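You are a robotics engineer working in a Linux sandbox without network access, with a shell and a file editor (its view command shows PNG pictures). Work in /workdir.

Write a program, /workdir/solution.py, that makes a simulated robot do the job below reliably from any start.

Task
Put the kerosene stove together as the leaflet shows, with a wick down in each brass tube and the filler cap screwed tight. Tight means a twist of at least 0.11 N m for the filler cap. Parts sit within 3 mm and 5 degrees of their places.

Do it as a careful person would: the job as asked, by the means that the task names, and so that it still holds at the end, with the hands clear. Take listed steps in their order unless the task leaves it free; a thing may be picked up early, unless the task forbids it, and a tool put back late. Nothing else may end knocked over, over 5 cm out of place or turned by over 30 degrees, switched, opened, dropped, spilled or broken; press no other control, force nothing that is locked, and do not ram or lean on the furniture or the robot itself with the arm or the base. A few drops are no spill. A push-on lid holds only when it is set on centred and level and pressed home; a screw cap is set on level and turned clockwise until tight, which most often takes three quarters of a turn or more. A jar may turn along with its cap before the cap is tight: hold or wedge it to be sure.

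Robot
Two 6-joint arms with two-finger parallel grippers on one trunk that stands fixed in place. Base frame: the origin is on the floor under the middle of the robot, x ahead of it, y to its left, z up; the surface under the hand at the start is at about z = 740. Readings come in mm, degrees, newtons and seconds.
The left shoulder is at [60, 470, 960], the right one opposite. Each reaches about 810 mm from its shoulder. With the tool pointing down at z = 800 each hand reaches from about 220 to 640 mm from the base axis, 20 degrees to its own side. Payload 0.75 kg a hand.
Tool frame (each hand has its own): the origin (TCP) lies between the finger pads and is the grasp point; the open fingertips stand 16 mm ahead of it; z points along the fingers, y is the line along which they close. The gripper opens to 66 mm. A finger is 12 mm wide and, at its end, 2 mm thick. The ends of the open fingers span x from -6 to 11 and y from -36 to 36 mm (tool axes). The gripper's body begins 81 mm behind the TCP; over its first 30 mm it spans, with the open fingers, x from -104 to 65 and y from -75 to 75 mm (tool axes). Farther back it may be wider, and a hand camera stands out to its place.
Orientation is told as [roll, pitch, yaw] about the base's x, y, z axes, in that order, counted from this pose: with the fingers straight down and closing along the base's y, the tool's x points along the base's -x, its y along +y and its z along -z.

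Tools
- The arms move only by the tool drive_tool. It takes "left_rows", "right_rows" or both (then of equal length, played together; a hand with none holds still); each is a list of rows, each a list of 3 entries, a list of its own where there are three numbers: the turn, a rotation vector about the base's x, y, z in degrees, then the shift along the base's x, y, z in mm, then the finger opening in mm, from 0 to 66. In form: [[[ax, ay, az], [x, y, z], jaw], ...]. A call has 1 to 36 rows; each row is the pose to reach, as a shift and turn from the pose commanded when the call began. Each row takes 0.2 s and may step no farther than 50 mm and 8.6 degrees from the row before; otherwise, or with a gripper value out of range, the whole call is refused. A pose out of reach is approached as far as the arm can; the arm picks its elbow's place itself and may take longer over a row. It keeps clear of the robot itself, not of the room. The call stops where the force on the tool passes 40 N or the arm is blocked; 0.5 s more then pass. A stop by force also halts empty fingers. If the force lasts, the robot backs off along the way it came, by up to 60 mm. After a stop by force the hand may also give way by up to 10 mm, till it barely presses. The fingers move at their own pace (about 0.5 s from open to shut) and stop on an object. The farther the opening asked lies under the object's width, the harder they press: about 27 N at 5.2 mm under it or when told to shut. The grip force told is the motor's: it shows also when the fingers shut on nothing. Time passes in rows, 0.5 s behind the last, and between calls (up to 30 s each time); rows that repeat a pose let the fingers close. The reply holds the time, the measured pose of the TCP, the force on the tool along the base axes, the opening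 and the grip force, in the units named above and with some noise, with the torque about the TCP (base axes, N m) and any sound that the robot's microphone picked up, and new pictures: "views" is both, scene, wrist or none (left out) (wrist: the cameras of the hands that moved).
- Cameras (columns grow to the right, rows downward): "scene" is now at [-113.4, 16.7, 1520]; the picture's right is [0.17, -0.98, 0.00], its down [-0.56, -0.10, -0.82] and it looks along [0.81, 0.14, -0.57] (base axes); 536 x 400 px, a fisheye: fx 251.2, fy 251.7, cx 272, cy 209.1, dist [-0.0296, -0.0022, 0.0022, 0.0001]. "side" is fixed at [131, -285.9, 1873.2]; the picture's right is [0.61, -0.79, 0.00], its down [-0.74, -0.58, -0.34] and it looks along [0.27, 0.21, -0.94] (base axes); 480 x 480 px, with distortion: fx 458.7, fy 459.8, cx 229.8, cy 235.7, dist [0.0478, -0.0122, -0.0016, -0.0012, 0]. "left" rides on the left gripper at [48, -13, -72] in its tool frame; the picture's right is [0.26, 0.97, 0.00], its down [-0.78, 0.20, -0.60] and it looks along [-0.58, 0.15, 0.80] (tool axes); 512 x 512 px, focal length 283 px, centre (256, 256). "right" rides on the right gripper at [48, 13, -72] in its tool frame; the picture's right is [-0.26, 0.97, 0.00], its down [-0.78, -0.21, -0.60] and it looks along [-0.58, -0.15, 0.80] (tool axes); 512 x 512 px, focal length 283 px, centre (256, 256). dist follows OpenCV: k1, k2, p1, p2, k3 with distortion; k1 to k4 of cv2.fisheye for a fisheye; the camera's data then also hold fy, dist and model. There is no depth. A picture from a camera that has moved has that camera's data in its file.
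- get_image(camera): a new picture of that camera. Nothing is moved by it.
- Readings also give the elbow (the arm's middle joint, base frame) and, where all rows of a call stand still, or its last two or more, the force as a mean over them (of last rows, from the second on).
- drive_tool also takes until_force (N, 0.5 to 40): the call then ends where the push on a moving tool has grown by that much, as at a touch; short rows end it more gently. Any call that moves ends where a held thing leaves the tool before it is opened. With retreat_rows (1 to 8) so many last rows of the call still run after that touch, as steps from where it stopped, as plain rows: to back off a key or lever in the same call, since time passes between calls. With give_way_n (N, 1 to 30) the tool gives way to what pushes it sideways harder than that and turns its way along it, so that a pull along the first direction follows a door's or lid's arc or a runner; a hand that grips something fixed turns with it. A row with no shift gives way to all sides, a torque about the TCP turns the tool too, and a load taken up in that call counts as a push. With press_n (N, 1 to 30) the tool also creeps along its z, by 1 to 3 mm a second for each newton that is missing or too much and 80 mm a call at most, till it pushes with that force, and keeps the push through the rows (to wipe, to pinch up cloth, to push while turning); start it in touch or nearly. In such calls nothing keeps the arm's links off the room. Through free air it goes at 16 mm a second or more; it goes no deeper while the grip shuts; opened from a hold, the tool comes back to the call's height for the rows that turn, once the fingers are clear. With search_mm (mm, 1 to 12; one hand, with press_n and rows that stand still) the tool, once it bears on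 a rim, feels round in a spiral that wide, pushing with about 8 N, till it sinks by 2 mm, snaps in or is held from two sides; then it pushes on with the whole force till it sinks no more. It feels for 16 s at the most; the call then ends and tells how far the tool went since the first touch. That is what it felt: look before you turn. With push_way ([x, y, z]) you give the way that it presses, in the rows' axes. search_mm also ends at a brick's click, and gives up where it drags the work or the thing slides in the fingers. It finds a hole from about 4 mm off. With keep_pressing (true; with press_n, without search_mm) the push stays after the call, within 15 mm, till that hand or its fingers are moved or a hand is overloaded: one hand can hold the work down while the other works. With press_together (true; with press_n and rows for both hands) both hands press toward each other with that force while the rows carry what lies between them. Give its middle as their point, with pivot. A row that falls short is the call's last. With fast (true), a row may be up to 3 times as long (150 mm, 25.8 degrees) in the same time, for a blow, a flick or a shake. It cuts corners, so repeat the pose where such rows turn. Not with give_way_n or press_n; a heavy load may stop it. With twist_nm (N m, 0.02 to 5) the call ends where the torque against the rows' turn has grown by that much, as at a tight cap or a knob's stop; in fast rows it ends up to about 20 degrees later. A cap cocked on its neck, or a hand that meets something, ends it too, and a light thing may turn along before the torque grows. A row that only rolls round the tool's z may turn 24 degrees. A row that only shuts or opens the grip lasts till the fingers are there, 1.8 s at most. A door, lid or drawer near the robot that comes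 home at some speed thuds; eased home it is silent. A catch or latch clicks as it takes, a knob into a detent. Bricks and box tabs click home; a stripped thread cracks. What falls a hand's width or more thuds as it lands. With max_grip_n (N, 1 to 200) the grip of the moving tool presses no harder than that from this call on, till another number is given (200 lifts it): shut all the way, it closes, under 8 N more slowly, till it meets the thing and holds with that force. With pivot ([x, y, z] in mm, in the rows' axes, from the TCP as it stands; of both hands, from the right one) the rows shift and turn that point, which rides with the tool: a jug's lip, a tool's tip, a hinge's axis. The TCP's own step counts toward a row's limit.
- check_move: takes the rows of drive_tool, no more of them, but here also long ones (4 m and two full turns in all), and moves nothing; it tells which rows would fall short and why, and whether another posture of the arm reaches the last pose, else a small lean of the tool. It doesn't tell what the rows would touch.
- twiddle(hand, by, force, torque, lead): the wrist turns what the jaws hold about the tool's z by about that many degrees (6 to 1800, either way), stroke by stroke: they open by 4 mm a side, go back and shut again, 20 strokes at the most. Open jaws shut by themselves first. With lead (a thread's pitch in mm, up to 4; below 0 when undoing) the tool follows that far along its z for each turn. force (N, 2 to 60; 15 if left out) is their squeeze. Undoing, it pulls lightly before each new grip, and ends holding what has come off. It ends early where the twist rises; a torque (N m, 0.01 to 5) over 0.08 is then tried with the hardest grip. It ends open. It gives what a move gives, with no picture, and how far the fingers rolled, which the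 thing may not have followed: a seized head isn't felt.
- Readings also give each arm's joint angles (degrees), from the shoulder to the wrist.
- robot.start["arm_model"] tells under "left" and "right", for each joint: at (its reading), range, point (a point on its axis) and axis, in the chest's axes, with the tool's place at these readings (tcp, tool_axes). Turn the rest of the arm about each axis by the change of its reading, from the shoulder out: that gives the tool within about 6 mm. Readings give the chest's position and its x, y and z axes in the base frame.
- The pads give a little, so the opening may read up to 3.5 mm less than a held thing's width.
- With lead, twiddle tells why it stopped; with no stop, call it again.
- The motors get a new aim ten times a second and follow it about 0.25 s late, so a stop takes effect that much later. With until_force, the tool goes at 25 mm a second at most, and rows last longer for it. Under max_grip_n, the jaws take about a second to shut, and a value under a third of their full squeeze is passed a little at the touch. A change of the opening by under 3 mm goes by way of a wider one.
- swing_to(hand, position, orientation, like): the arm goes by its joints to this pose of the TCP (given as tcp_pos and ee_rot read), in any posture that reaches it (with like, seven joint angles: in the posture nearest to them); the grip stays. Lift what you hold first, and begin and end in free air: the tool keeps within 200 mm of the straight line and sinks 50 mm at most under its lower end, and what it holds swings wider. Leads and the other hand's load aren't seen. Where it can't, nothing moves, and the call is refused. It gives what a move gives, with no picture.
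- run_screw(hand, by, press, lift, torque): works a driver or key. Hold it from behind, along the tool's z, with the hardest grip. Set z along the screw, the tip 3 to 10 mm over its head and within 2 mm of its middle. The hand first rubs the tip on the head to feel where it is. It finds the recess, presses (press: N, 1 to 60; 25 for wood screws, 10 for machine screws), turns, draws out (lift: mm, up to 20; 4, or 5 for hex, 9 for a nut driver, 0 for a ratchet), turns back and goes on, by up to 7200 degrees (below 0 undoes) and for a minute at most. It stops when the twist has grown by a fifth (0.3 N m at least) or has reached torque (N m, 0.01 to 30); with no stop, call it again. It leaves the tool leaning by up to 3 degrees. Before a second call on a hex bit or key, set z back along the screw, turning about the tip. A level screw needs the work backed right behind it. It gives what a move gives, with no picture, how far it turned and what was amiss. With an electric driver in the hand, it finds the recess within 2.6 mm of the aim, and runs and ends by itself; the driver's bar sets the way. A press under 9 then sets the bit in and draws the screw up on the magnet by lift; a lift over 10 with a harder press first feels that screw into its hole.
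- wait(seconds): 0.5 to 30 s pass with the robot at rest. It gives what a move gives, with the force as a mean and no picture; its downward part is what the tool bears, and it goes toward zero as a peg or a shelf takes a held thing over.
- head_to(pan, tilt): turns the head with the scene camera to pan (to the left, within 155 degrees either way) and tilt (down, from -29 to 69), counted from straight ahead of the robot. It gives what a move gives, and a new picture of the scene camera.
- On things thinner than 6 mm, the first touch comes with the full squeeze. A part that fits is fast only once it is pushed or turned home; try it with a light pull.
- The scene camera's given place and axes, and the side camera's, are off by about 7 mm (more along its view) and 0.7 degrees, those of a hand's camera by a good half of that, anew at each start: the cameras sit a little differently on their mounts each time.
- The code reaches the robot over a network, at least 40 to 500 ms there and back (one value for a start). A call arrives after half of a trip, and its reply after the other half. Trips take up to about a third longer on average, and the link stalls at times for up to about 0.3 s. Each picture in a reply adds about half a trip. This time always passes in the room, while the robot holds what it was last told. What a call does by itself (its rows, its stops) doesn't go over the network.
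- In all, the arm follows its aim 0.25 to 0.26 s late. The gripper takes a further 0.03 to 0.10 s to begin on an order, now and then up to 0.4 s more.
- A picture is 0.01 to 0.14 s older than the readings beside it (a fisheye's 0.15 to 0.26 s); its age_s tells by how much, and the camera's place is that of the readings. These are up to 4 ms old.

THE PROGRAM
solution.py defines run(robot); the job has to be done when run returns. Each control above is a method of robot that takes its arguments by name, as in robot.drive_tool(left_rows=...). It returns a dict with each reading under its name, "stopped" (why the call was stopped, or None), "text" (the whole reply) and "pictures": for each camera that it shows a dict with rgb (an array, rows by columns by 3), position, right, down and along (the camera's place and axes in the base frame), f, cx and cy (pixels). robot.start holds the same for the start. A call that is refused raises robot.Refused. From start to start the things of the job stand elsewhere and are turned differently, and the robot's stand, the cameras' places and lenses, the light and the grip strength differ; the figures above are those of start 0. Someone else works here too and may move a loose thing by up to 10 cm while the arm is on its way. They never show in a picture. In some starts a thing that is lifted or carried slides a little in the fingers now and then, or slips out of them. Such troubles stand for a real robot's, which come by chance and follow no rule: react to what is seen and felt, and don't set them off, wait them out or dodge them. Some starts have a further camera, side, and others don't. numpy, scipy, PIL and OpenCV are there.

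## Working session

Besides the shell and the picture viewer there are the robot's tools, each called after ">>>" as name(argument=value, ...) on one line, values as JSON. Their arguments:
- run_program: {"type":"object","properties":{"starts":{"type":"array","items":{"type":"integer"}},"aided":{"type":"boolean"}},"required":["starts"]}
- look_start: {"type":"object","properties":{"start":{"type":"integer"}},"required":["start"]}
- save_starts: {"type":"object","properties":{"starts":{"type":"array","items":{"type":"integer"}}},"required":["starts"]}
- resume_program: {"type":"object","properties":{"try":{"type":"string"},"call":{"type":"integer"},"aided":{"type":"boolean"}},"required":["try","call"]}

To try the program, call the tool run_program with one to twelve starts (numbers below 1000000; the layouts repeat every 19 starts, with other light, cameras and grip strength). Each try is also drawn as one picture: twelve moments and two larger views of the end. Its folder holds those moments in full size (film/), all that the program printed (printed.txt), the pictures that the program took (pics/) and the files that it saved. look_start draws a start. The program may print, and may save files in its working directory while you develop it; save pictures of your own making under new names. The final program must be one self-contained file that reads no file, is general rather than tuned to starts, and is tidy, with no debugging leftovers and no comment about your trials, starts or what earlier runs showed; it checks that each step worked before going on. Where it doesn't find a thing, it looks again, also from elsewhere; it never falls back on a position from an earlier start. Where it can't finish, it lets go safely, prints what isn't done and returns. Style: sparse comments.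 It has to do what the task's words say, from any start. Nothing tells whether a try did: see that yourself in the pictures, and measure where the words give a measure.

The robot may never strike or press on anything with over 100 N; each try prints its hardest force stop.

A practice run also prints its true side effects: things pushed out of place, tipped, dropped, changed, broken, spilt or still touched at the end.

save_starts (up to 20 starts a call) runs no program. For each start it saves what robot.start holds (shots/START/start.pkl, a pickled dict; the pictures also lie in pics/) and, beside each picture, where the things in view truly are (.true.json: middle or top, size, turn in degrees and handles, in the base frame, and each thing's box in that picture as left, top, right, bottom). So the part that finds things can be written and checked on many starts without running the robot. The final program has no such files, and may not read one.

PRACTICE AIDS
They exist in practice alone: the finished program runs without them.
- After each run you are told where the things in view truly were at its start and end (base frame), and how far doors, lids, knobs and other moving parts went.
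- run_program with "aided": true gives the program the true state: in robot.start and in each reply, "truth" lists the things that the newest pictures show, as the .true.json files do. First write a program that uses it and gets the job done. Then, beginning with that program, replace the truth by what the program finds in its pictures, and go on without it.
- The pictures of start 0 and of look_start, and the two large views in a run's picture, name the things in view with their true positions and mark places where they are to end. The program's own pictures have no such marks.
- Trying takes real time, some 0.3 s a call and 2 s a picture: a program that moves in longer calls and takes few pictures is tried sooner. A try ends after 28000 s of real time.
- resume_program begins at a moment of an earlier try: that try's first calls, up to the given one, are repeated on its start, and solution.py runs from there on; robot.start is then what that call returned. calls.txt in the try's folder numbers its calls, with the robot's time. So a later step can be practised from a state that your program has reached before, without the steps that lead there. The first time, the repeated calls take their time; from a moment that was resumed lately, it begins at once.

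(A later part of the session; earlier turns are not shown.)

View /workdir/tmp/m.png

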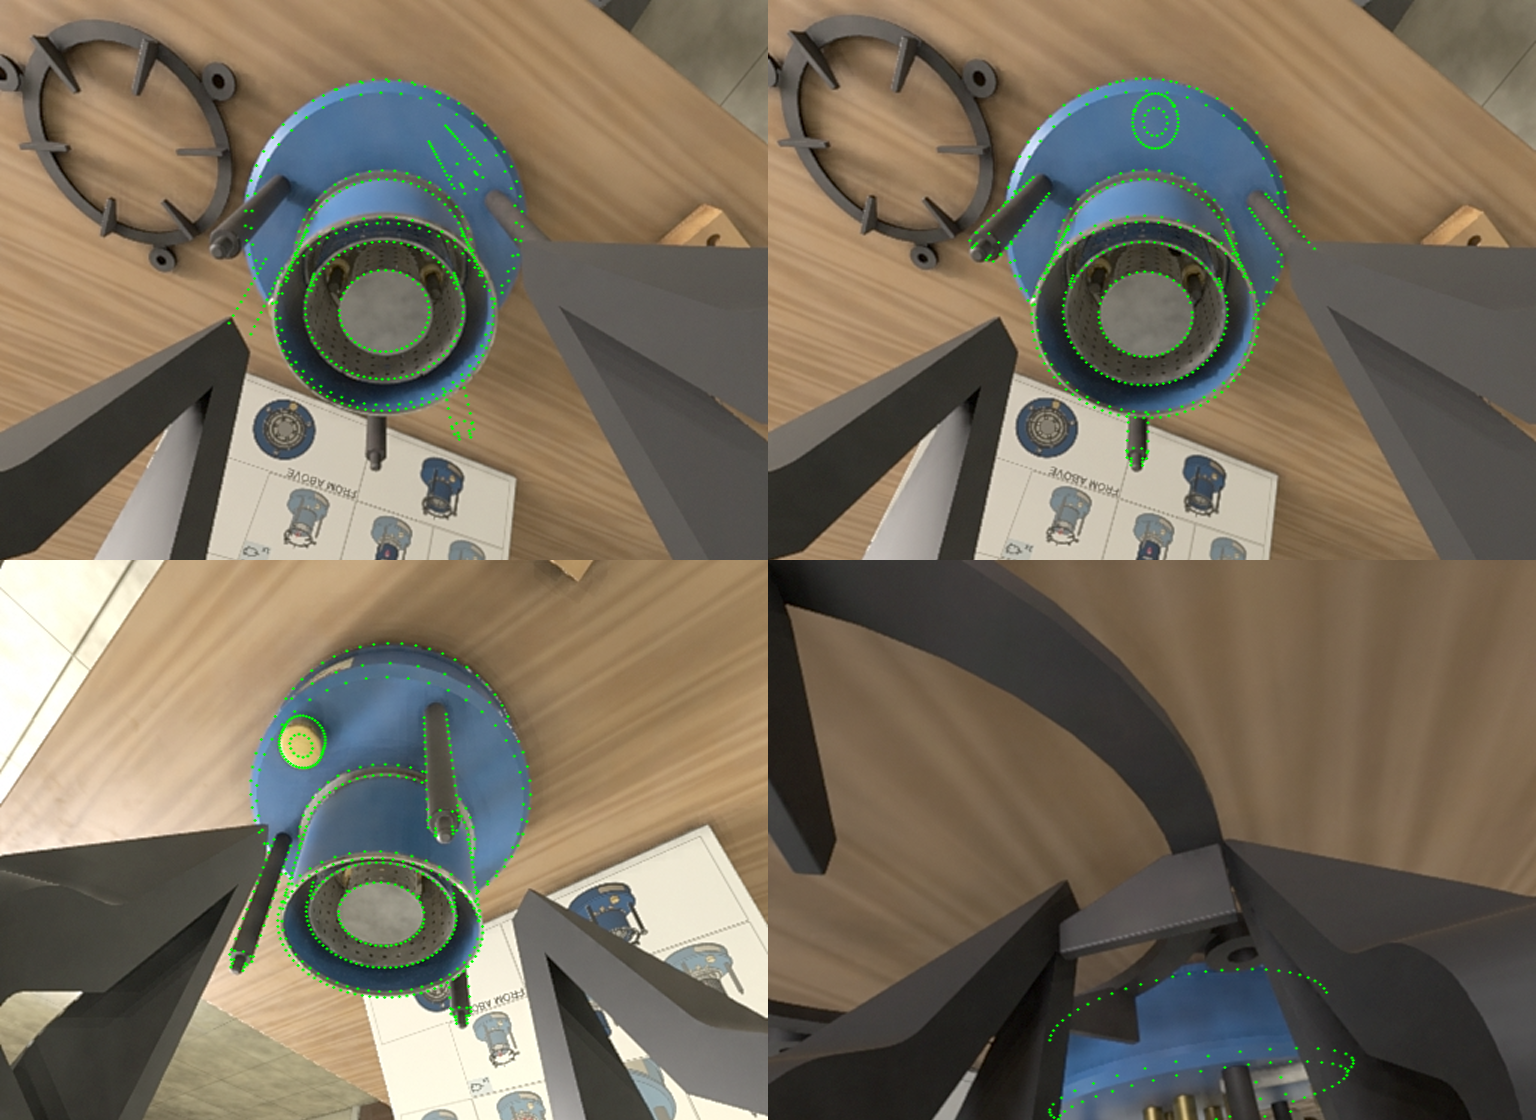

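```bash
cd /workdir && wc -l src/* dev/* && ls runs | tail -5 && cat src/a_geom.py src/b_edges.py
```

```text
   134 src/a_geom.py
   255 src/b_edges.py
    76 src/c_shapes.py
    66 src/d_hand.py
    52 src/e_filter.py
   142 src/f_arm.py
   136 src/g_world.py
    92 src/h_motion.py
   126 src/i_search.py
   160 src/j_plan.py
   167 src/k_steps.py
   107 src/l_job.py
    34 dev/ba0.py
    95 dev/ba1.py
    18 dev/ba2.py
    14 dev/ba3.py
    55 dev/ba4.py
    32 dev/ba5.py
    20 dev/ba6.py
    73 dev/ba7.py
    37 dev/collect.py
    33 dev/explore_base.py
    43 dev/fing.py
    37 dev/fing2.py
    34 dev/fing3.py
    24 dev/fr.py
    34 dev/hough.py
    13 dev/hyst.py
    23 dev/kin.py
    23 dev/kin0.py
    18 dev/lay.py
     3 dev/lg.sh
    48 dev/lib.py
     5 dev/mk.py
    18 dev/mont.py
    48 dev/p1.py
    84 dev/p2.py
    72 dev/p3.py
     8 dev/p4.py
    41 dev/simplan.py
    88 dev/trace.py
    12 dev/util.py
    11 dev/vv.py
  2611 total
017_start5
018_start0
018_start14
018_start17
018_start8
"""Assembles the kerosene stove: filler cap, six wicks, two sleeves, heat shield, pan support.

Units are mm and degrees. Edge models of the parts are fitted to the pictures, and one Kalman
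filter turns the fits into the places of the parts and the errors of arms and cameras.
"""
import collections
import copy
import functools
import itertools
import math

import cv2
import numpy as np
from scipy.optimize import linear_sum_assignment
from scipy.spatial.transform import Rotation

inv, norm = np.linalg.inv, np.linalg.norm


# ---------------------------------------------------------------- poses

def turn(axis, angle):
    c, s = math.cos(math.radians(angle)), math.sin(math.radians(angle))
    i, j = (axis + 1) % 3, (axis + 2) % 3
    rot = np.eye(3)
    rot[i, i], rot[i, j], rot[j, i], rot[j, j] = c, -s, s, c
    return rot


def pose(rot=None, place=(0, 0, 0)):
    result = np.eye(4)
    if rot is not None:
        result[:3, :3] = rot
    result[:3, 3] = place
    return result


def shift(x=0.0, y=0.0, z=0.0):
    return pose(None, (x, y, z))


def spin(angle):
    return pose(turn(2, angle))


def to_pose(vector):
    return pose(cv2.Rodrigues(np.radians(np.array(vector[:3], float)))[0], vector[3:])


def to_vector(frame):
    return np.r_[Rotation.from_matrix(frame[:3, :3]).as_rotvec(degrees=True), frame[:3, 3]]


def apply(frame, points):
    return np.asarray(points) @ frame[:3, :3].T + frame[:3, 3]


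def unit(vectors):
    return vectors / (norm(vectors, axis=-1, keepdims=True) + 1e-12)


def polar(radius, angle, z=0.0):
    return np.array([radius * math.cos(math.radians(angle)), radius * math.sin(math.radians(angle)), z])


def bearing(vector):
    return math.degrees(math.atan2(vector[1], vector[0]))


def wrap(angle, period=360.0):
    return (angle + period / 2) % period - period / 2


def lean(frame):
    return math.degrees(math.acos(np.clip(frame[2, 2], -1, 1)))


DOWN = np.diag([-1.0, 1.0, -1.0])


def pointing(place, yaw, tilt):
    """Tool pose with the fingers down, leaning by tilt toward the direction yaw."""
    return pose(turn(2, yaw) @ turn(1, -tilt) @ DOWN, place)


# ---------------------------------------------------------------- arm kinematics

AXES = (2, 1, 1, 0, 1, 0)
UPPER_ARM, FOREARM, HAND = np.array([59.55, 0, 300]), 300.0, 199.7
LINKS = np.array([(0, 0, 0), (0, 0, 0), UPPER_ARM, (FOREARM, 0, 0), (0, 0, 0), (0, 0, 0)])
FLANGE = np.array([[0, 0, 1], [0, 1, 0], [-1, 0, 0.0]])
LOW, HIGH = np.array([-150, -60, 14, -110, 12, -168]), np.array([150, 66, 160, 110, 121, 168])
REACH = 594.0


def chain(shoulder, q):
    """Tool pose, joint places and joint axes."""
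    rot, place, places, axes = np.eye(3), shoulder, [], []
    for axis, link, angle in zip(AXES, LINKS, q - np.array([0, 0, 90, 0, 0, 0])):
        place = place + rot @ link
        rot = rot @ turn(axis, angle)
        places.append(place)
        axes.append(rot[:, axis])
    return pose(rot @ FLANGE, place + HAND * rot[:, 0]), np.array(places), np.array(axes)


def solve(shoulder, tool):
    """Joint angles for a tool pose, elbow up; the wrist is drawn in where it is too far."""
    wrist = tool[:3, 3] - HAND * tool[:3, 2] - shoulder
    upper = norm(UPPER_ARM)
    span = np.clip(norm(wrist), 50, upper + FOREARM - 0.5)
    rise = math.degrees(math.atan2(wrist[2], math.hypot(wrist[0], wrist[1])))
    at_shoulder = math.degrees(math.acos((span ** 2 + upper ** 2 - FOREARM ** 2) / (2 * span * upper)))
    at_wrist = math.degrees(math.acos((span ** 2 + FOREARM ** 2 - upper ** 2) / (2 * span * FOREARM)))
    q0 = bearing(wrist)
    q1 = bearing(UPPER_ARM[::2]) - rise - at_shoulder
    q2 = at_wrist - rise - q1 + 90
    rest = (turn(2, q0) @ turn(1, q1 + q2 - 90)).T @ tool[:3, :3] @ FLANGE.T
    return np.array([q0, q1, q2, bearing((-rest[2, 0], rest[1, 0])),
                     math.degrees(math.acos(np.clip(rest[0, 0], -1, 1))), bearing((rest[0, 2], rest[0, 1]))])


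def gravity_load(q):
    """Torque of the arm's own weight on each joint, in N m."""
    tool, places, axes = chain(np.zeros(3), q)
    masses = ((places[2] / 2, 0.8, 2), ((places[2] + places[3]) / 2, 0.8, 3),
              (apply(tool, (-10, 0, -125)), 0.9, 6))
    load = np.zeros(6)
    for centre, mass, joints in masses:
        arm = centre - places[:joints]
        load[:joints] += 0.00981 * mass * (arm[:, 0] * axes[:joints, 1] - arm[:, 1] * axes[:joints, 0])
    return load


# ---------------------------------------------------------------- edge models

# How the inside of an edge differs from its outside, as weights on log red, green and blue.
ANY, COOL, DARK, PALE, BRASS = range(5)
CONTRAST = np.array([(0, 0, 0), (-1, 0, 1), (-0.6, -0.2, 0.2), (-0.1, 0.3, 0.7), (-0.7, 1.7, -1)], np.float32)
UNSIGNED = np.array([(0.3, 0.4, 0.2), (0.6, 0, -0.6), (-0.3, 0.6, -0.3)], np.float32)


def edges(points, tangents, kind, radius=0.0, facing=(0, 0, 0)):
    """Rows of place, tangent, facing, radius and kind. Seen from outside, the inside is on the left."""
    rows = np.zeros((len(points), 11))
    rows[:, :3], rows[:, 3:6], rows[:, 6:9], rows[:, 9], rows[:, 10] = points, tangents, facing, radius, kind
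    return rows


def ring(centre, r, z, count, kind=ANY, side=0, bead=0.0, hole=False):
    """A level circle; side 1 keeps the near part and -1 the far part."""
    out = np.array([polar(1, a) for a in (np.arange(count) + 0.5) * 360 / count])
    tangents = np.cross((0, 0, -1 if hole else 1), out)
    return edges(out * r + (centre[0], centre[1], z), tangents, kind, bead, side * out)


def wall(centre, r, low, high, count, kind=ANY):
    """Both outlines of an upright cylinder."""
    points = np.linspace((centre[0], centre[1], low), (centre[0], centre[1], high), count)
    return np.vstack([edges(points, (0, 0, way), kind, r) for way in (1, -1)])


def line(start, end, count, kind=ANY, facing=(0, 0, 0)):
    start, end = np.array(start, float), np.array(end, float)
    steps = (np.arange(count)[:, None] + 0.5) / count
    return edges(start + steps * (end - start), unit(end - start), kind, 0, facing)


def solid(centre, r, low, high, bore=0.0):
    return centre[0], centre[1], r, low, high, bore


def hidden(points, eye, solids):
    """Which points lie behind one of the upright cylinders."""
    if not len(solids):
        return np.zeros(len(points), bool)
    x, y, r, low, high, bore = np.array(solids, float).T
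    ray = eye - points
    dx, dy = points[:, :1] - x, points[:, 1:2] - y
    a = ray[:, :1] ** 2 + ray[:, 1:2] ** 2 + 1e-9
    b = dx * ray[:, :1] + dy * ray[:, 1:2]
    ends = (np.array([low + 0.4, high - 0.4])[:, None] - points[:, 2:]) / (ray[:, 2:] + 1e-9)
    first, last = np.maximum(ends.min(0), 0.005), np.minimum(ends.max(0), 1)
    nearest = np.clip(-b / a, first, last)
    closest, *farthest = (dx * dx + dy * dy + t * (2 * b + t * a) for t in (nearest, first, last))
    inner = np.minimum(bore + 0.4, r - 0.4)
    return ((first < last) & (closest < (r - 0.4) ** 2) & (np.maximum(*farthest) > inner ** 2)).any(1)


def move_solids(frame, solids):
    result = []
    for x, y, r, low, high, bore in solids:
        foot, top = apply(frame, [(x, y, low), (x, y, high)])
        result.append(solid((foot + top) / 2, r, min(foot[2], top[2]), max(foot[2], top[2]), bore))
    return result


class Shape:
    """Edges, the solids that hide edges, and the body that the hands keep clear of."""

    def __init__(self, rows, solids=(), body=None):
        self.rows, self.solids, self.body = np.vstack(rows), list(solids), list(body or solids)
        self.height = self.rows[:, 2].max()

    def carrying(self, frame, other):
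        rows = other.rows.copy()
        rows[:, :9] = (rows[:, :9].reshape(-1, 3) @ frame[:3, :3].T).reshape(-1, 9)
        rows[:, :3] += frame[:3, 3]
        rows[np.isin(rows[:, 10], (COOL, DARK)), 10] = ANY
        gloom = [solid(MIDDLE, bore - 2, low, 0.6 * high) for _, _, _, low, high, bore in other.solids if bore > 20 < high]
        return Shape([self.rows, rows], self.solids + move_solids(frame, other.solids + gloom))

    def outline(self, eye):
        """The rows with round parts moved out to their outline, and which of them face the eye."""
        rows = self.rows.copy()
        points, tangents, radius = rows[:, :3], rows[:, 3:6], rows[:, 9:10]
        sight = eye - points
        across = sight - tangents * (sight * tangents).sum(1, keepdims=True)
        sine = radius / (norm(across, axis=1, keepdims=True) + 1e-9)
        across = unit(across)
        points += radius * (sine * across + np.sqrt(np.maximum(1 - sine ** 2, 0)) * np.cross(tangents, across))
        shown = ((sight * rows[:, 6:9]).sum(1) >= 0) & (sine[:, 0] < 0.9)
        return rows, shown & ~hidden(points, eye, self.solids)


# ---------------------------------------------------------------- pictures

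class Picture:
    def __init__(self, data):
        left, _, right = np.linalg.svd(np.array([data["right"], data["down"], data["along"]], float).T)
        self.camera = pose(left @ right, data["position"])
        self.focal = np.array([data["f"], data.get("fy", data["f"])], np.float32)
        self.centre = np.array([data["cx"], data["cy"]], np.float32) - 0.5
        self.fisheye = np.array(data["dist"], np.float32) if "fish" in str(data.get("model")) else None
        self.log = np.log(np.asarray(data["rgb"], np.float32)[..., :3] + 10)
        self.free = np.pad(np.ones(np.subtract(self.log.shape[:2], 8), np.uint8), 4)
        self.slopes = {}

    def project(self, points):
        flat, depth = points[..., :2], points[..., 2:]
        if self.fisheye is None:
            return np.where(depth > 5, flat / np.maximum(depth, 5), 99) * self.focal + self.centre
        off_axis = np.hypot(flat[..., :1], flat[..., 1:]) + 1e-6
        angle = np.arctan2(off_axis, depth)
        bend = 1 + sum(k * angle ** (2 * i + 2) for i, k in enumerate(self.fisheye))
        return flat / off_axis * angle * bend * self.focal + self.centre

    def trace(self, frame, rows):
        """Pixels of edge points, and the unit normals toward their inside."""
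        pixels = self.project(apply(frame, rows[:, :3]))
        along = unit(self.project(apply(frame, rows[:, :3] + 0.1 * rows[:, 3:6])) - pixels)
        return pixels, np.c_[along[:, 1], -along[:, 0]]

    @staticmethod
    def sample(image, pixels):
        pixels = np.clip(pixels, -9, 9999).astype(np.float32)
        return cv2.remap(image, pixels, None, cv2.INTER_LINEAR)

    def open_at(self, pixels):
        return self.sample(self.free, pixels[None])[0] > 0

    def strength(self, pixels, normals, kinds, blur, signed):
        """How well the picture shows each edge, for several sets of pixels at once."""
        if blur not in self.slopes:
            smooth = cv2.GaussianBlur(self.log, (0, 0), blur)
            self.slopes[blur] = [cv2.Sobel(smooth, -1, x, 1 - x, scale=math.hypot(blur, 1) / 8) for x in (1, 0)]
        dx, dy = (self.sample(slope, pixels) for slope in self.slopes[blur])
        nx, ny = normals.T.astype(np.float32)[..., None]
        across, along = dx * nx + dy * ny, dx * ny - dy * nx
        plain, stray = (np.sqrt(cv2.transform(cv2.transform(g, UNSIGNED) ** 2, np.ones((1, 3))))
                        .reshape(pixels.shape[:2]) for g in (across, along))
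        if signed:
            coloured = np.einsum("mnc,nc->mn", across, CONTRAST[kinds])
            plain = np.where(kinds == ANY, plain, np.maximum(coloured, 0.15 * plain))
        return plain - 0.5 * stray


def saturate(strength):
    strength = np.maximum(strength, 0) ** 2
    return strength / (strength + 0.05 ** 2)


class Fit:
    """One guess at the pose of a shape in a camera's frame, drawn onto the picture's edges."""

    def __init__(self, picture, shape, frame, spread, signed, screens=()):
        self.picture, self.shape, self.signed, self.screens = picture, shape, signed, screens
        self.prior, self.frame, self.spread = frame, frame, spread
        self.score, self.count, self.support = 0.0, 0, 0.0
        self.information, self.pull = np.zeros((6, 6)), np.zeros(6)

    def visible(self):
        rows, shown = self.shape.outline(inv(self.frame)[:3, 3])
        points = apply(self.frame, rows[:, :3])
        shown &= self.picture.open_at(self.picture.project(points))
        for back, solids in self.screens:
            shown &= ~hidden(apply(back, points), back[:3, 3], solids)
        return rows[shown]

    def flow(self, rows):
        """Pixel motion of each point for each of the six small moves of the shape."""
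        here = self.picture.project(apply(self.frame, rows[:, :3]))
        return np.stack([self.picture.project(apply(self.frame @ to_pose(move), rows[:, :3])) - here
                         for move in 0.01 * np.eye(6)], -1) / 0.01

    def freedom(self, rows):
        """The moves of one sigma that shift the edges independently, and by how many pixels they do."""
        values, vectors = np.linalg.eigh(self.spread)
        root = vectors * np.sqrt(np.maximum(values, 0))
        motion = np.einsum("nij,ni->nj", self.flow(rows), self.picture.trace(self.frame, rows)[1]) @ root
        _, sizes, ways = np.linalg.svd(motion / math.sqrt(len(rows) / 2), full_matrices=False)
        return ways @ root.T, sizes

    def scan(self, step, reach=2.7, keep=4, budget=6000, points=160):
        """Scores a grid of poses within the spread; returns (score, pose) of the best peaks."""
        rows = self.visible()
        if len(rows) < 8:
            return []
        rows = rows[np.linspace(0, len(rows) - 1, min(len(rows), points)).astype(int)]
        normals = self.picture.trace(self.frame, rows)[1]
        ways, sizes = self.freedom(rows)
        while np.prod(2 * np.round(reach * sizes / step) + 1) > budget:
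            step *= 1.1
        ticks = [np.arange(-n, n + 1) * step / (s + 1e-9) for s, n in zip(sizes, np.round(reach * sizes / step))]
        grid = np.stack(np.meshgrid(*ticks), -1).reshape(-1, 6)
        moves = grid @ ways
        rots = (self.frame[:3, :3] @ Rotation.from_rotvec(moves[:, :3], degrees=True).as_matrix()).astype(np.float32)
        places = apply(self.frame, moves[:, 3:]).astype(np.float32)
        points = rows[:, :3].astype(np.float32) @ rots.transpose(0, 2, 1) + places[:, None]
        pixels = self.picture.project(points)
        found = self.picture.strength(pixels, normals, rows[:, 10].astype(int), max(1, round(step / 2)), self.signed)
        free = self.picture.sample(self.picture.free, pixels)
        scores = (saturate(found) * free).sum(1) / np.maximum(free.sum(1), 0.7 * len(rows))
        peaks = []
        while len(peaks) < keep and scores.max() > 0:
            best = scores.argmax()
            peaks.append((scores[best], self.frame @ to_pose(moves[best])))
            scores[norm((grid - grid[best]) * sizes, axis=1) < 2.5 * step] = 0
        return peaks

    def refine(self, ranges=(5, 3, 3, 2, 2)):
        """Draws the edges in, allowing for a common offset, as contrast makes things look fatter or thinner."""
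        stiffness = np.pad(inv(self.spread + 1e-6 * np.eye(6)), (0, 1)) + np.diag([0] * 6 + [2.0])
        for span in ranges:
            rows = self.visible()
            if len(rows) < 8:
                self.score, self.count, self.support = 0.0, 0, 0.0
                return self
            pixels, normals = self.picture.trace(self.frame, rows)
            offsets = np.arange(-span, span + 0.1, 0.5)
            found = self.picture.strength(pixels + offsets[:, None, None] * normals, normals,
                                          rows[:, 10].astype(int), 0.7 if span < 5 else 1, self.signed)
            peak = (found[1:-1] >= found[:-2]) & (found[1:-1] > found[2:])
            worth = peak * saturate(found[1:-1]) * np.exp(-(offsets[1:-1, None] / span) ** 2)
            best, each = worth.argmax(0) + 1, np.arange(len(rows))
            before, top, after = (found[best + i, each] for i in (-1, 0, 1))
            miss = offsets[best] + 0.25 * np.clip((before - after) / (before - 2 * top + after - 1e-9), -1, 1)
            trust = saturate(top) * peak.any(0)
            slope = np.c_[np.einsum("nij,ni->nj", self.flow(rows), normals), np.ones(len(rows))]
            away, move = np.r_[to_vector(inv(self.prior) @ self.frame), 0], np.zeros(7)
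            for _ in range(3):
                weight = trust / (1 + ((miss - slope @ move) / (0.35 * span)) ** 2) ** 2
                information, pull = slope.T @ (slope * weight[:, None]), slope.T @ (weight * miss)
                move = np.linalg.solve(information + stiffness, pull - stiffness @ away)
            share = information[:6, 6] / (information + stiffness)[6, 6]
            self.information = information[:6, :6] - np.outer(share, information[6, :6])
            self.pull = pull[:6] - share * pull[6] - self.information @ move[:6]
            self.frame = self.frame @ to_pose(move[:6])
            self.support = float((trust * np.exp(-((miss - slope @ move) / 1.2) ** 2)).sum())
            self.count, self.score = len(rows), self.support / len(rows)
        return self

    def surprise(self):
        away = to_vector(inv(self.prior) @ self.frame)
        return float(away @ np.linalg.solve(self.spread + 1e-6 * np.eye(6), away))


def best_fit(guess, reach=2.7):
    blur = guess.freedom(guess.visible())[1][2]
    wide = [span for span in (20, 16, 12, 8) if span < 8 * blur]
    fits = []
    for i, (_, peak) in enumerate(guess.scan(2.5, reach, 4 + len(wide))):
        for ranges in [wide] + [[]] * (len(wide) > 0 and i < 3):
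            fits.append(copy.copy(guess))
            fits[-1].frame = peak
            fits[-1].refine(ranges + [5, 3])
    return max(fits, key=lambda fit: fit.score - 0.004 * fit.surprise(), default=guess).refine((3, 2, 2))
```

```bash
cd /workdir && cat src/c_shapes.py src/d_hand.py src/e_filter.py src/f_arm.py
```

```text
# ---------------------------------------------------------------- the stove's parts

MIDDLE = (0, 0)
NECK = polar(91.2, 0)
POST_ANGLES = (60, 180, 300)
POSTS = [polar(91.2, a) for a in POST_ANGLES]
TUBES = [polar(33.7, 30 + 60 * i) for i in range(6)]
HOLES = [np.array([x, y, 0.0]) for x in (-36, 0, 36) for y in (-20, 20)]


def tank_shape():
    rows = [ring(MIDDLE, 113, 50.4, 60, COOL, -1), ring(MIDDLE, 113, 50.4, 40, ANY, 1), ring(MIDDLE, 106.9, 56.3, 50),
            ring(MIDDLE, 112.2, 0, 70, COOL, 1), ring(MIDDLE, 66.4, 93.1, 50, ANY, -1),
            ring(MIDDLE, 66.4, 90, 50, ANY, 1), ring(MIDDLE, 56.3, 101.9, 40), ring(MIDDLE, 59.7, 99.9, 30, ANY, 1),
            ring(MIDDLE, 41.5, 101.9, 30), ring(MIDDLE, 44.8, 99.9, 24, ANY, 1), ring(MIDDLE, 19.9, 103, 24),
            ring(NECK, 7.7, 72.2, 14, BRASS, hole=True), ring(NECK, 10.9, 71.1, 20, BRASS, -1),
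            wall(NECK, 10.9, 59, 69, 4, BRASS), ring(NECK, 10.9, 56.3, 16, BRASS, 1)]
    deck = [solid(MIDDLE, 106.9, 0, 56.3), solid(NECK, 10.9, 56, 71.1)]
    solids = [solid(MIDDLE, 110, 0, 50.4), solid(MIDDLE, 66.4, 90, 93.1), solid(MIDDLE, 56.3, 93, 101.9, 56.3),
              solid(MIDDLE, 41.5, 93, 101.9, 41.5), solid(MIDDLE, 19.9, 93, 103)]
    for tube in TUBES:
        rows += [ring(tube, 7.45, 103.8, 10), ring(tube, 5.2, 102.8, 8)]
        solids.append(solid(tube, 7.45, 56, 103.8, 5.2))
    for post in POSTS:
        rows += [wall(post, 7.24, 62, 186, 14, DARK), wall(post, 3.8, 193, 199, 3, DARK), ring(post, 7.24, 190, 8)]
        solids += [solid(post, 7.24, 56, 190), solid(post, 3.8, 190, 201)]
    return Shape(rows, deck + solids, solids)


def cap_shape():
    return Shape([ring(MIDDLE, 13.1, 14.5, 44, BRASS, -1, 1.5), wall(MIDDLE, 14.6, 2, 13, 5, BRASS),
                  ring(MIDDLE, 14.6, 0.2, 44, BRASS, 1)], [solid(MIDDLE, 14.4, 0, 15)])


def wick_shape():
    return Shape([wall(MIDDLE, 4.8, 3, 53, 14, PALE), ring(MIDDLE, 2.85, 54, 10, PALE, -1, 2),
                  ring(MIDDLE, 2.85, 2, 10, PALE, 1, 2)], [solid(MIDDLE, 4.7, 1.5, 54.5)])


def block_shape():
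    rows, corners = [ring(hole, 6, 26, 10, DARK) for hole in HOLES], [(54, -37), (54, 37), (-54, 37), (-54, -37)]
    for start, end in zip(corners, corners[1:] + corners[:1]):
        out = (end[1] - start[1], start[0] - end[0], 0)
        rows += [line((*start, 26), (*end, 26), 9), line((*start, 0), (*end, 0), 5, ANY, out)]
    return Shape(rows, [solid(hole, 16, 0, 26.3) for hole in HOLES], [solid((x, 0), 46, 0, 26) for x in (-27, 27)])


def narrow_shape():
    return Shape([ring(MIDDLE, 27.8, 72.9, 48, COOL, -1), ring(MIDDLE, 27.8, 71.2, 40, ANY, 1),
                  wall(MIDDLE, 24.4, 4, 68, 14, COOL), ring(MIDDLE, 24.4, 0, 40, COOL, 1)],
                 [solid(MIDDLE, 24.4, 0, 71.2), solid(MIDDLE, 27.8, 71.2, 72.9)])


def wide_shape():
    return Shape([ring(MIDDLE, 48.15, 76, 72, ANY, -1), ring(MIDDLE, 46.2, 76, 72, ANY, 1),
                  wall(MIDDLE, 47.6, 6, 70, 16, COOL), ring(MIDDLE, 48.3, 0.7, 72, COOL, 1),
                  ring(MIDDLE, 46.2, 0.7, 48, COOL, -1, hole=True)], [solid(MIDDLE, 46.5, 0, 75, 46.5)])


def shield_shape():
    return Shape([ring(MIDDLE, 62.7, 92, 72, ANY, -1), ring(MIDDLE, 61, 92, 72, ANY, 1),
                  ring(MIDDLE, 61, 88.2, 48, COOL, -1), ring(MIDDLE, 62.7, 88.2, 48, COOL, 1, hole=True),
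                  wall(MIDDLE, 62, 6, 86, 16, COOL), ring(MIDDLE, 62.3, 4.4, 72, COOL, 1),
                  ring(MIDDLE, 61, 4.4, 48, COOL, -1, hole=True)], [solid(MIDDLE, 61.2, 0, 91, 61.2)])


def support_shape():
    rows = [ring(MIDDLE, 78.6, 4.7, 60, DARK, -1), ring(MIDDLE, 78.6, 0, 60, DARK, 1),
            ring(MIDDLE, 67.5, 4.7, 60, DARK, 1, hole=True), ring(MIDDLE, 67.5, 0, 60, DARK, -1, hole=True)]
    eyes = [solid(post, 11.3, 0, 8) for post in POSTS]
    for post in POSTS:
        rows += [ring(post, 11.3, 8.1, 18, DARK, -1), ring(post, 11.3, 0, 18, DARK, 1), ring(post, 4.55, 8.1, 8)]
    for angle in range(30, 360, 60):
        a, b, c, d = apply(spin(angle), [(42, -1.7, 22), (76.8, -1.7, 22), (76.8, 1.7, 22), (42, 1.7, 22)])
        rows += [line(a, b, 5, DARK, polar(1, angle + 90)), line(c, d, 5, DARK, polar(1, angle - 90))]
    return Shape(rows, eyes + [solid(MIDDLE, 78.6, 0, 4.7, 67.5)], eyes + [solid(MIDDLE, 79, 0, 22)])
# ---------------------------------------------------------------- the hand

PAD = np.array([3.5, 0, 7.0])


def camera_mount(side):
    right = unit(np.array([-0.2556 * side, 0.9668, 0]))
    along = np.array([-0.5773, -0.1526 * side, 0.8021])
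    along = unit(along - right * (along @ right))
    return pose(np.c_[right, np.cross(along, right), along], (48.4, 12.7 * side, -72.45))


def finger_shape(opening):
    rows = []
    for way in (1, -1):
        for start, end, count in (((16.4, 16.1, -19), (9.95, 3.3, 12), 18), ((8.5, 0, 13.7), (1.3, -0.2, 13.4), 8),
                                  ((-0.2, -0.1, 12), (-17, 4.55, -35), 18)):
            ends = [(x, way * (opening / 2 + y), z) for x, y, z in (start, end)]
            rows.append(line(*ends[::way], count, DARK))
    return Shape(rows)


# Cross sections of a finger: z, lowest and highest x, thickness.
FINGER = np.array([(15, 0, 10, 2.5), (-28, -15, 18.5, 20), (-50, -23, 25, 42), (-80, -23, 25, 42)])


def finger_corners(section, opening, way):
    z, low, high, thick = section
    return [(x, way * (opening / 2 + y), z) for x in (low, high) for y in (0, thick)]


def cover_fingers(picture, tool_in_camera, opening):
    for way, k in itertools.product((1, -1), range(3)):
        corners = finger_corners(FINGER[k], opening, way) + finger_corners(FINGER[k + 1], opening, way)
        points = apply(tool_in_camera, corners)
        points[:, 2] = np.maximum(points[:, 2], 6)
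        hull = cv2.convexHull(np.round(picture.project(points)).astype(np.int32))
        cv2.fillConvexPoly(picture.free, hull, 0)
        cv2.polylines(picture.free, [hull], True, 0, 7)


def hand_balls(side, opening):
    """Balls (x, y, z, r) that cover fingers, rail, body, camera housing and camera."""
    balls = []
    for way, z in itertools.product((1, -1), (15, 8, 0, -10, -20, -30, -42, -55, -68)):
        section = [np.interp(-z, -FINGER[:, 0], column) for column in FINGER.T]
        section[3] = min(section[3], 28)
        balls += [(*corner, 0.5) for corner in finger_corners(section, opening, way)]
        balls.append(((section[1] + section[2]) / 2, way * (opening / 2 + section[3]), z, 0.5))
    balls += [(x, y, z, 4) for x in (-17, 0, 17) for y in np.linspace(-71, 71, 11) for z in (-82, -106)]
    balls += [(x, y, z, 6) for x in range(-98, -20, 18) for y in (-17, 17) for z in (-90, -125)]
    balls += [(0, 0, z, 38) for z in (-125, -155, -185, -210)]
    balls += [(56, 15 * side, -82, 15), (40, 10 * side, -100, 16)]
    return np.array(balls, float)


def gap(balls, solids):
    """Least distance between balls and upright cylinders."""
    x, y, r, low, high, bore = np.asarray(solids, float).T
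    out = np.hypot(balls[:, :1] - x, balls[:, 1:2] - y)
    out = np.maximum(out - r, np.where(bore > 0, bore - out, -r))
    up = np.maximum(low - balls[:, 2:3], balls[:, 2:3] - high)
    distance = np.hypot(np.maximum(out, 0), np.maximum(up, 0)) + np.minimum(np.maximum(out, up), 0)
    return float((distance - balls[:, 3:]).min())


# ---------------------------------------------------------------- what is known

TABLE = 740.0


def play(*sigmas):
    return np.diag(np.square(sigmas, dtype=float))


class Filter:
    """Kalman filter whose users each claim a slice of the state."""

    def __init__(self):
        self.x, self.cov = np.zeros(0), np.zeros((0, 0))

    def claim(self, sigmas):
        part = slice(len(self.x), len(self.x) + len(sigmas))
        self.x, self.cov = np.pad(self.x, (0, len(sigmas))), np.pad(self.cov, (0, len(sigmas)))
        self.fade(part, 0, sigmas)
        return part

    def fade(self, part, kept, sigmas):
        self.x[part] *= kept
        self.cov[part] *= kept
        self.cov[:, part] *= kept
        self.cov[part, part] += play(*sigmas) * (1 - kept ** 2)

    def linearize(self, predict, parts, x):
        frame = predict(x)
        back, slope = inv(frame), np.zeros((6, len(x)))
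        for i in itertools.chain(*(range(part.start, part.stop) for part in parts)):
            nudged = x.copy()
            nudged[i] += 1e-3
            step = back @ predict(nudged)
            slope[:, i] = np.r_[np.degrees([step[2, 1], step[0, 2], step[1, 0]]), step[:3, 3]] / 1e-3
        return frame, slope

    def expect(self, predict, parts):
        frame, slope = self.linearize(predict, parts, self.x)
        return frame, slope @ self.cov @ slope.T

    def update(self, predict, parts, fit):
        soften = inv(np.eye(6) + fit.information @ np.diag([0.1, 0.1, 0.1, 0.15, 0.15, 0.15]) ** 2)
        information, pull, x = soften @ fit.information, soften @ fit.pull, self.x
        for _ in range(3):
            frame, slope = self.linearize(predict, parts, x)
            gain = self.cov @ slope.T @ inv(np.eye(6) + information @ slope @ self.cov @ slope.T)
            x = self.x + gain @ (pull - information @ (to_vector(inv(fit.frame) @ frame) + slope @ (self.x - x)))
        cov = self.cov - gain @ information @ slope @ self.cov
        self.x, self.cov = x, (cov + cov.T) / 2


# ---------------------------------------------------------------- an arm

class Arm:
    """Moves in true poses: it allows for the calibration error, the sag and the joints' friction."""
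    WANDER = (0.25, 0.25, 0.25, 0.8, 0.8, 0.8)

    def __init__(self, robot, name, belief):
        self.robot, self.name, self.belief = robot, name, belief
        self.side = 1 if name == "right" else -1
        signs = np.array([self.side, 1, 1, self.side, 1, self.side])
        angles = np.delete(robot.start[name + "_joint angles"], 2) * signs
        self.shoulder = np.round((robot.start[name + "_tcp_pos"] - chain(np.zeros(3), angles)[0][:3, 3]) / 5) * 5
        self.errors = belief.claim([2] * 6 + [0, 0.15, 0.2, 1, 1, 0] + [0.3, 0.3, 0.3, 2, 2, 2])
        self.mount = belief.claim([0.35, 0.35, 0.35, 2.5, 2.5, 4.2])
        self.wander = belief.claim(self.WANDER)
        self.parts = [self.errors, self.mount, self.wander]
        self.q, self.jaw, self.held, self.force = angles, 66.0, None, np.zeros(3)
        self.band = np.r_[np.zeros(6), 0.3, 0.85, 0.5, 0.15, 0.2, 0.2]
        self.band_cov = np.diag([0.5] * 6 + [0.1, 0.15, 0.1, 0.05, 0.05, 0.05]) ** 2
        self.read(robot.start)
        self.aim = self.command(self.q, 0)

    def read(self, reply):
        rot = Rotation.from_euler("xyz", reply[self.name + "_ee_rot"], degrees=True).as_matrix() @ DOWN
        self.read_pose(pose(rot, reply[self.name + "_tcp_pos"]))
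        self.opening, self.grip = reply[self.name + "_opening"], reply[self.name + "_grip_force"]
        self.force, self.torque = np.array(reply[self.name + "_force"]), np.array(reply[self.name + "_torque"])

    def read_pose(self, tool):
        q = solve(self.shoulder, tool)
        self.belief.fade(self.wander, math.exp(-norm((q - self.q) * (1, 1, 1, 0.5, 0.5, 0.5)) / 50), self.WANDER)
        self.q = q

    def tool(self, q=None, x=None):
        q, x = self.q if q is None else q, self.belief.x if x is None else x
        offsets, bending, base = x[self.errors].reshape(3, 6)
        reach = chain(np.zeros(3), q + offsets + bending * (gravity_load(q) - (0, 6.5, 3.8, 0, 0, 0)))[0]
        return shift(*self.shoulder) @ to_pose(base) @ reach @ to_pose(x[self.wander])

    def camera(self, x=None):
        """The camera in the tool's frame."""
        return camera_mount(self.side) @ to_pose((self.belief.x if x is None else x)[self.mount])

    def joints(self, tool, rounds=3):
        """The readings at which the hand truly stands at this pose."""
        q = solve(self.shoulder, tool)
        for _ in range(rounds):
            q = solve(self.shoulder, chain(self.shoulder, q)[0] @ inv(self.tool(q)) @ tool)
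        return q

    def command(self, q, way):
        sag = gravity_load(q) * (0, 0.13, 0.16, 0.3, 0.3, 0)
        return chain(self.shoulder, q - sag + self.band[:6] + way * self.band[6:])[0]

    def send(self, aims, **options):
        reply = None
        for first in range(0, len(aims), 36):
            batch = aims[first:first + 36]
            rows = [[Rotation.from_matrix(aim[:3, :3] @ self.aim[:3, :3].T).as_rotvec(degrees=True).tolist(),
                     (aim[:3, 3] - self.aim[:3, 3]).tolist(), float(self.jaw)] for aim in batch]
            reply = self.robot.drive_tool(**{self.name + "_rows": rows}, **options)
            self.read(reply)
            self.aim = batch[-1]
            if reply["stopped"]:
                self.aim = self.command(self.q, 0)
                self.band_cov[:6, :6] += np.eye(6)
                return reply["stopped"]
        return None

    def follow(self, path, pace=30.0, touching=False, **options):
        """Runs through joint poses, pushing each joint past its friction and relaxing it at the end."""
        steps, last = [], self.q
        for q in path:
            move = to_vector(inv(chain(self.shoulder, last)[0]) @ chain(self.shoulder, q)[0])
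            size = max(norm(move[3:]), 6 * norm(move[:3]), 6 * np.abs(q - last).max())
            steps += list(np.linspace(last, q, int(size / pace) + 2)[1:])
            last = q
        before = steps[-2] if len(steps) > 1 else self.q
        steps[-1:] = [before + 0.6 * (last - before), before + 0.9 * (last - before), last]
        aims, way, previous, start = [], np.zeros(6), self.q, self.q
        for q in steps:
            moving = np.abs(q - previous) > 0.025
            way, previous = np.where(moving, np.sign(q - previous), way), np.where(moving, q, previous)
            aims.append(self.command(q, way))
        aims += [aims[-1], self.command(last, 0.75 * way)]
        stopped = self.send(self.limit(aims), **options)
        if not stopped and not touching:
            self.learn(way, last - self.q, norm(last - start))
        return stopped

    def limit(self, aims):
        """Splits steps that are too long for one row."""
        result, last = [], self.aim
        for aim in aims:
            move = to_vector(inv(last) @ aim)
            pieces = int(max(norm(move[:3]) / 8, norm(move[3:]) / 46)) + 1
            result += [last @ to_pose(move * i / pieces) for i in range(1, pieces)] + [aim]
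            last = aim
        return result

    def learn(self, way, short, travel):
        """Updates the middle and the width of each joint's dead band from what a move fell short by."""
        self.band_cov += np.diag([0.015 ** 2 + (0.004 * travel) ** 2] * 6 + [0.002 ** 2 + (0.0002 * travel) ** 2] * 6)
        tool, places, axes = chain(self.shoulder, self.q)
        to_joints = inv(np.c_[axes, np.radians(np.cross(axes, tool[:3, 3] - places))].T)
        noise = to_joints @ np.diag([0.25] * 3 + [0.6] * 3) ** 2 @ to_joints.T
        moved = way != 0
        sense = np.c_[np.eye(6), np.diag(way)][moved]
        gain = self.band_cov @ sense.T @ inv(sense @ self.band_cov @ sense.T + noise[moved][:, moved])
        self.band += gain @ np.clip(short[moved], -2, 2)
        self.band_cov -= gain @ sense @ self.band_cov
        self.band[6:] = np.clip(self.band[6:], 0.05, 1.4)

    def straight(self, goal, start=None):
        start = self.tool() if start is None else start
        rotation = Rotation.from_matrix(goal[:3, :3] @ start[:3, :3].T).as_rotvec()
        move = goal[:3, 3] - start[:3, 3]
        pieces = int(max(norm(move) / 20, np.degrees(norm(rotation)) / 6)) + 1
        return [self.joints(pose(Rotation.from_rotvec(rotation * t).as_matrix() @ start[:3, :3],
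                                 start[:3, 3] + move * t)) for t in np.arange(1, pieces + 1) / pieces]

    def settle(self, goal, within=0.6, tries=5):
        """Corrects until the readings put the hand at the goal; height and turn matter less."""
        for _ in range(tries):
            tool = self.tool()
            miss, turned = goal[:3, 3] - tool[:3, 3], norm(to_vector(inv(goal) @ tool)[:3])
            if norm(miss[:2]) < within and abs(miss[2]) < 2.5 * within and turned < 0.5 + within:
                return True
            self.follow(self.straight(goal), 10)
        return False

    def set_jaw(self, opening, **options):
        self.jaw = opening
        self.send([self.aim] * 3, **options)

    def strain(self, tool):
        """Zero for an easy pose, over one for a pose out of reach."""
        q = self.joints(tool, 1)
        span = norm(chain(np.zeros(3), q)[1][-1])
        return max(0, 1 + (span - REACH) / 40, 1 - min((q - LOW).min(), (HIGH - q).min()) / 15)
```

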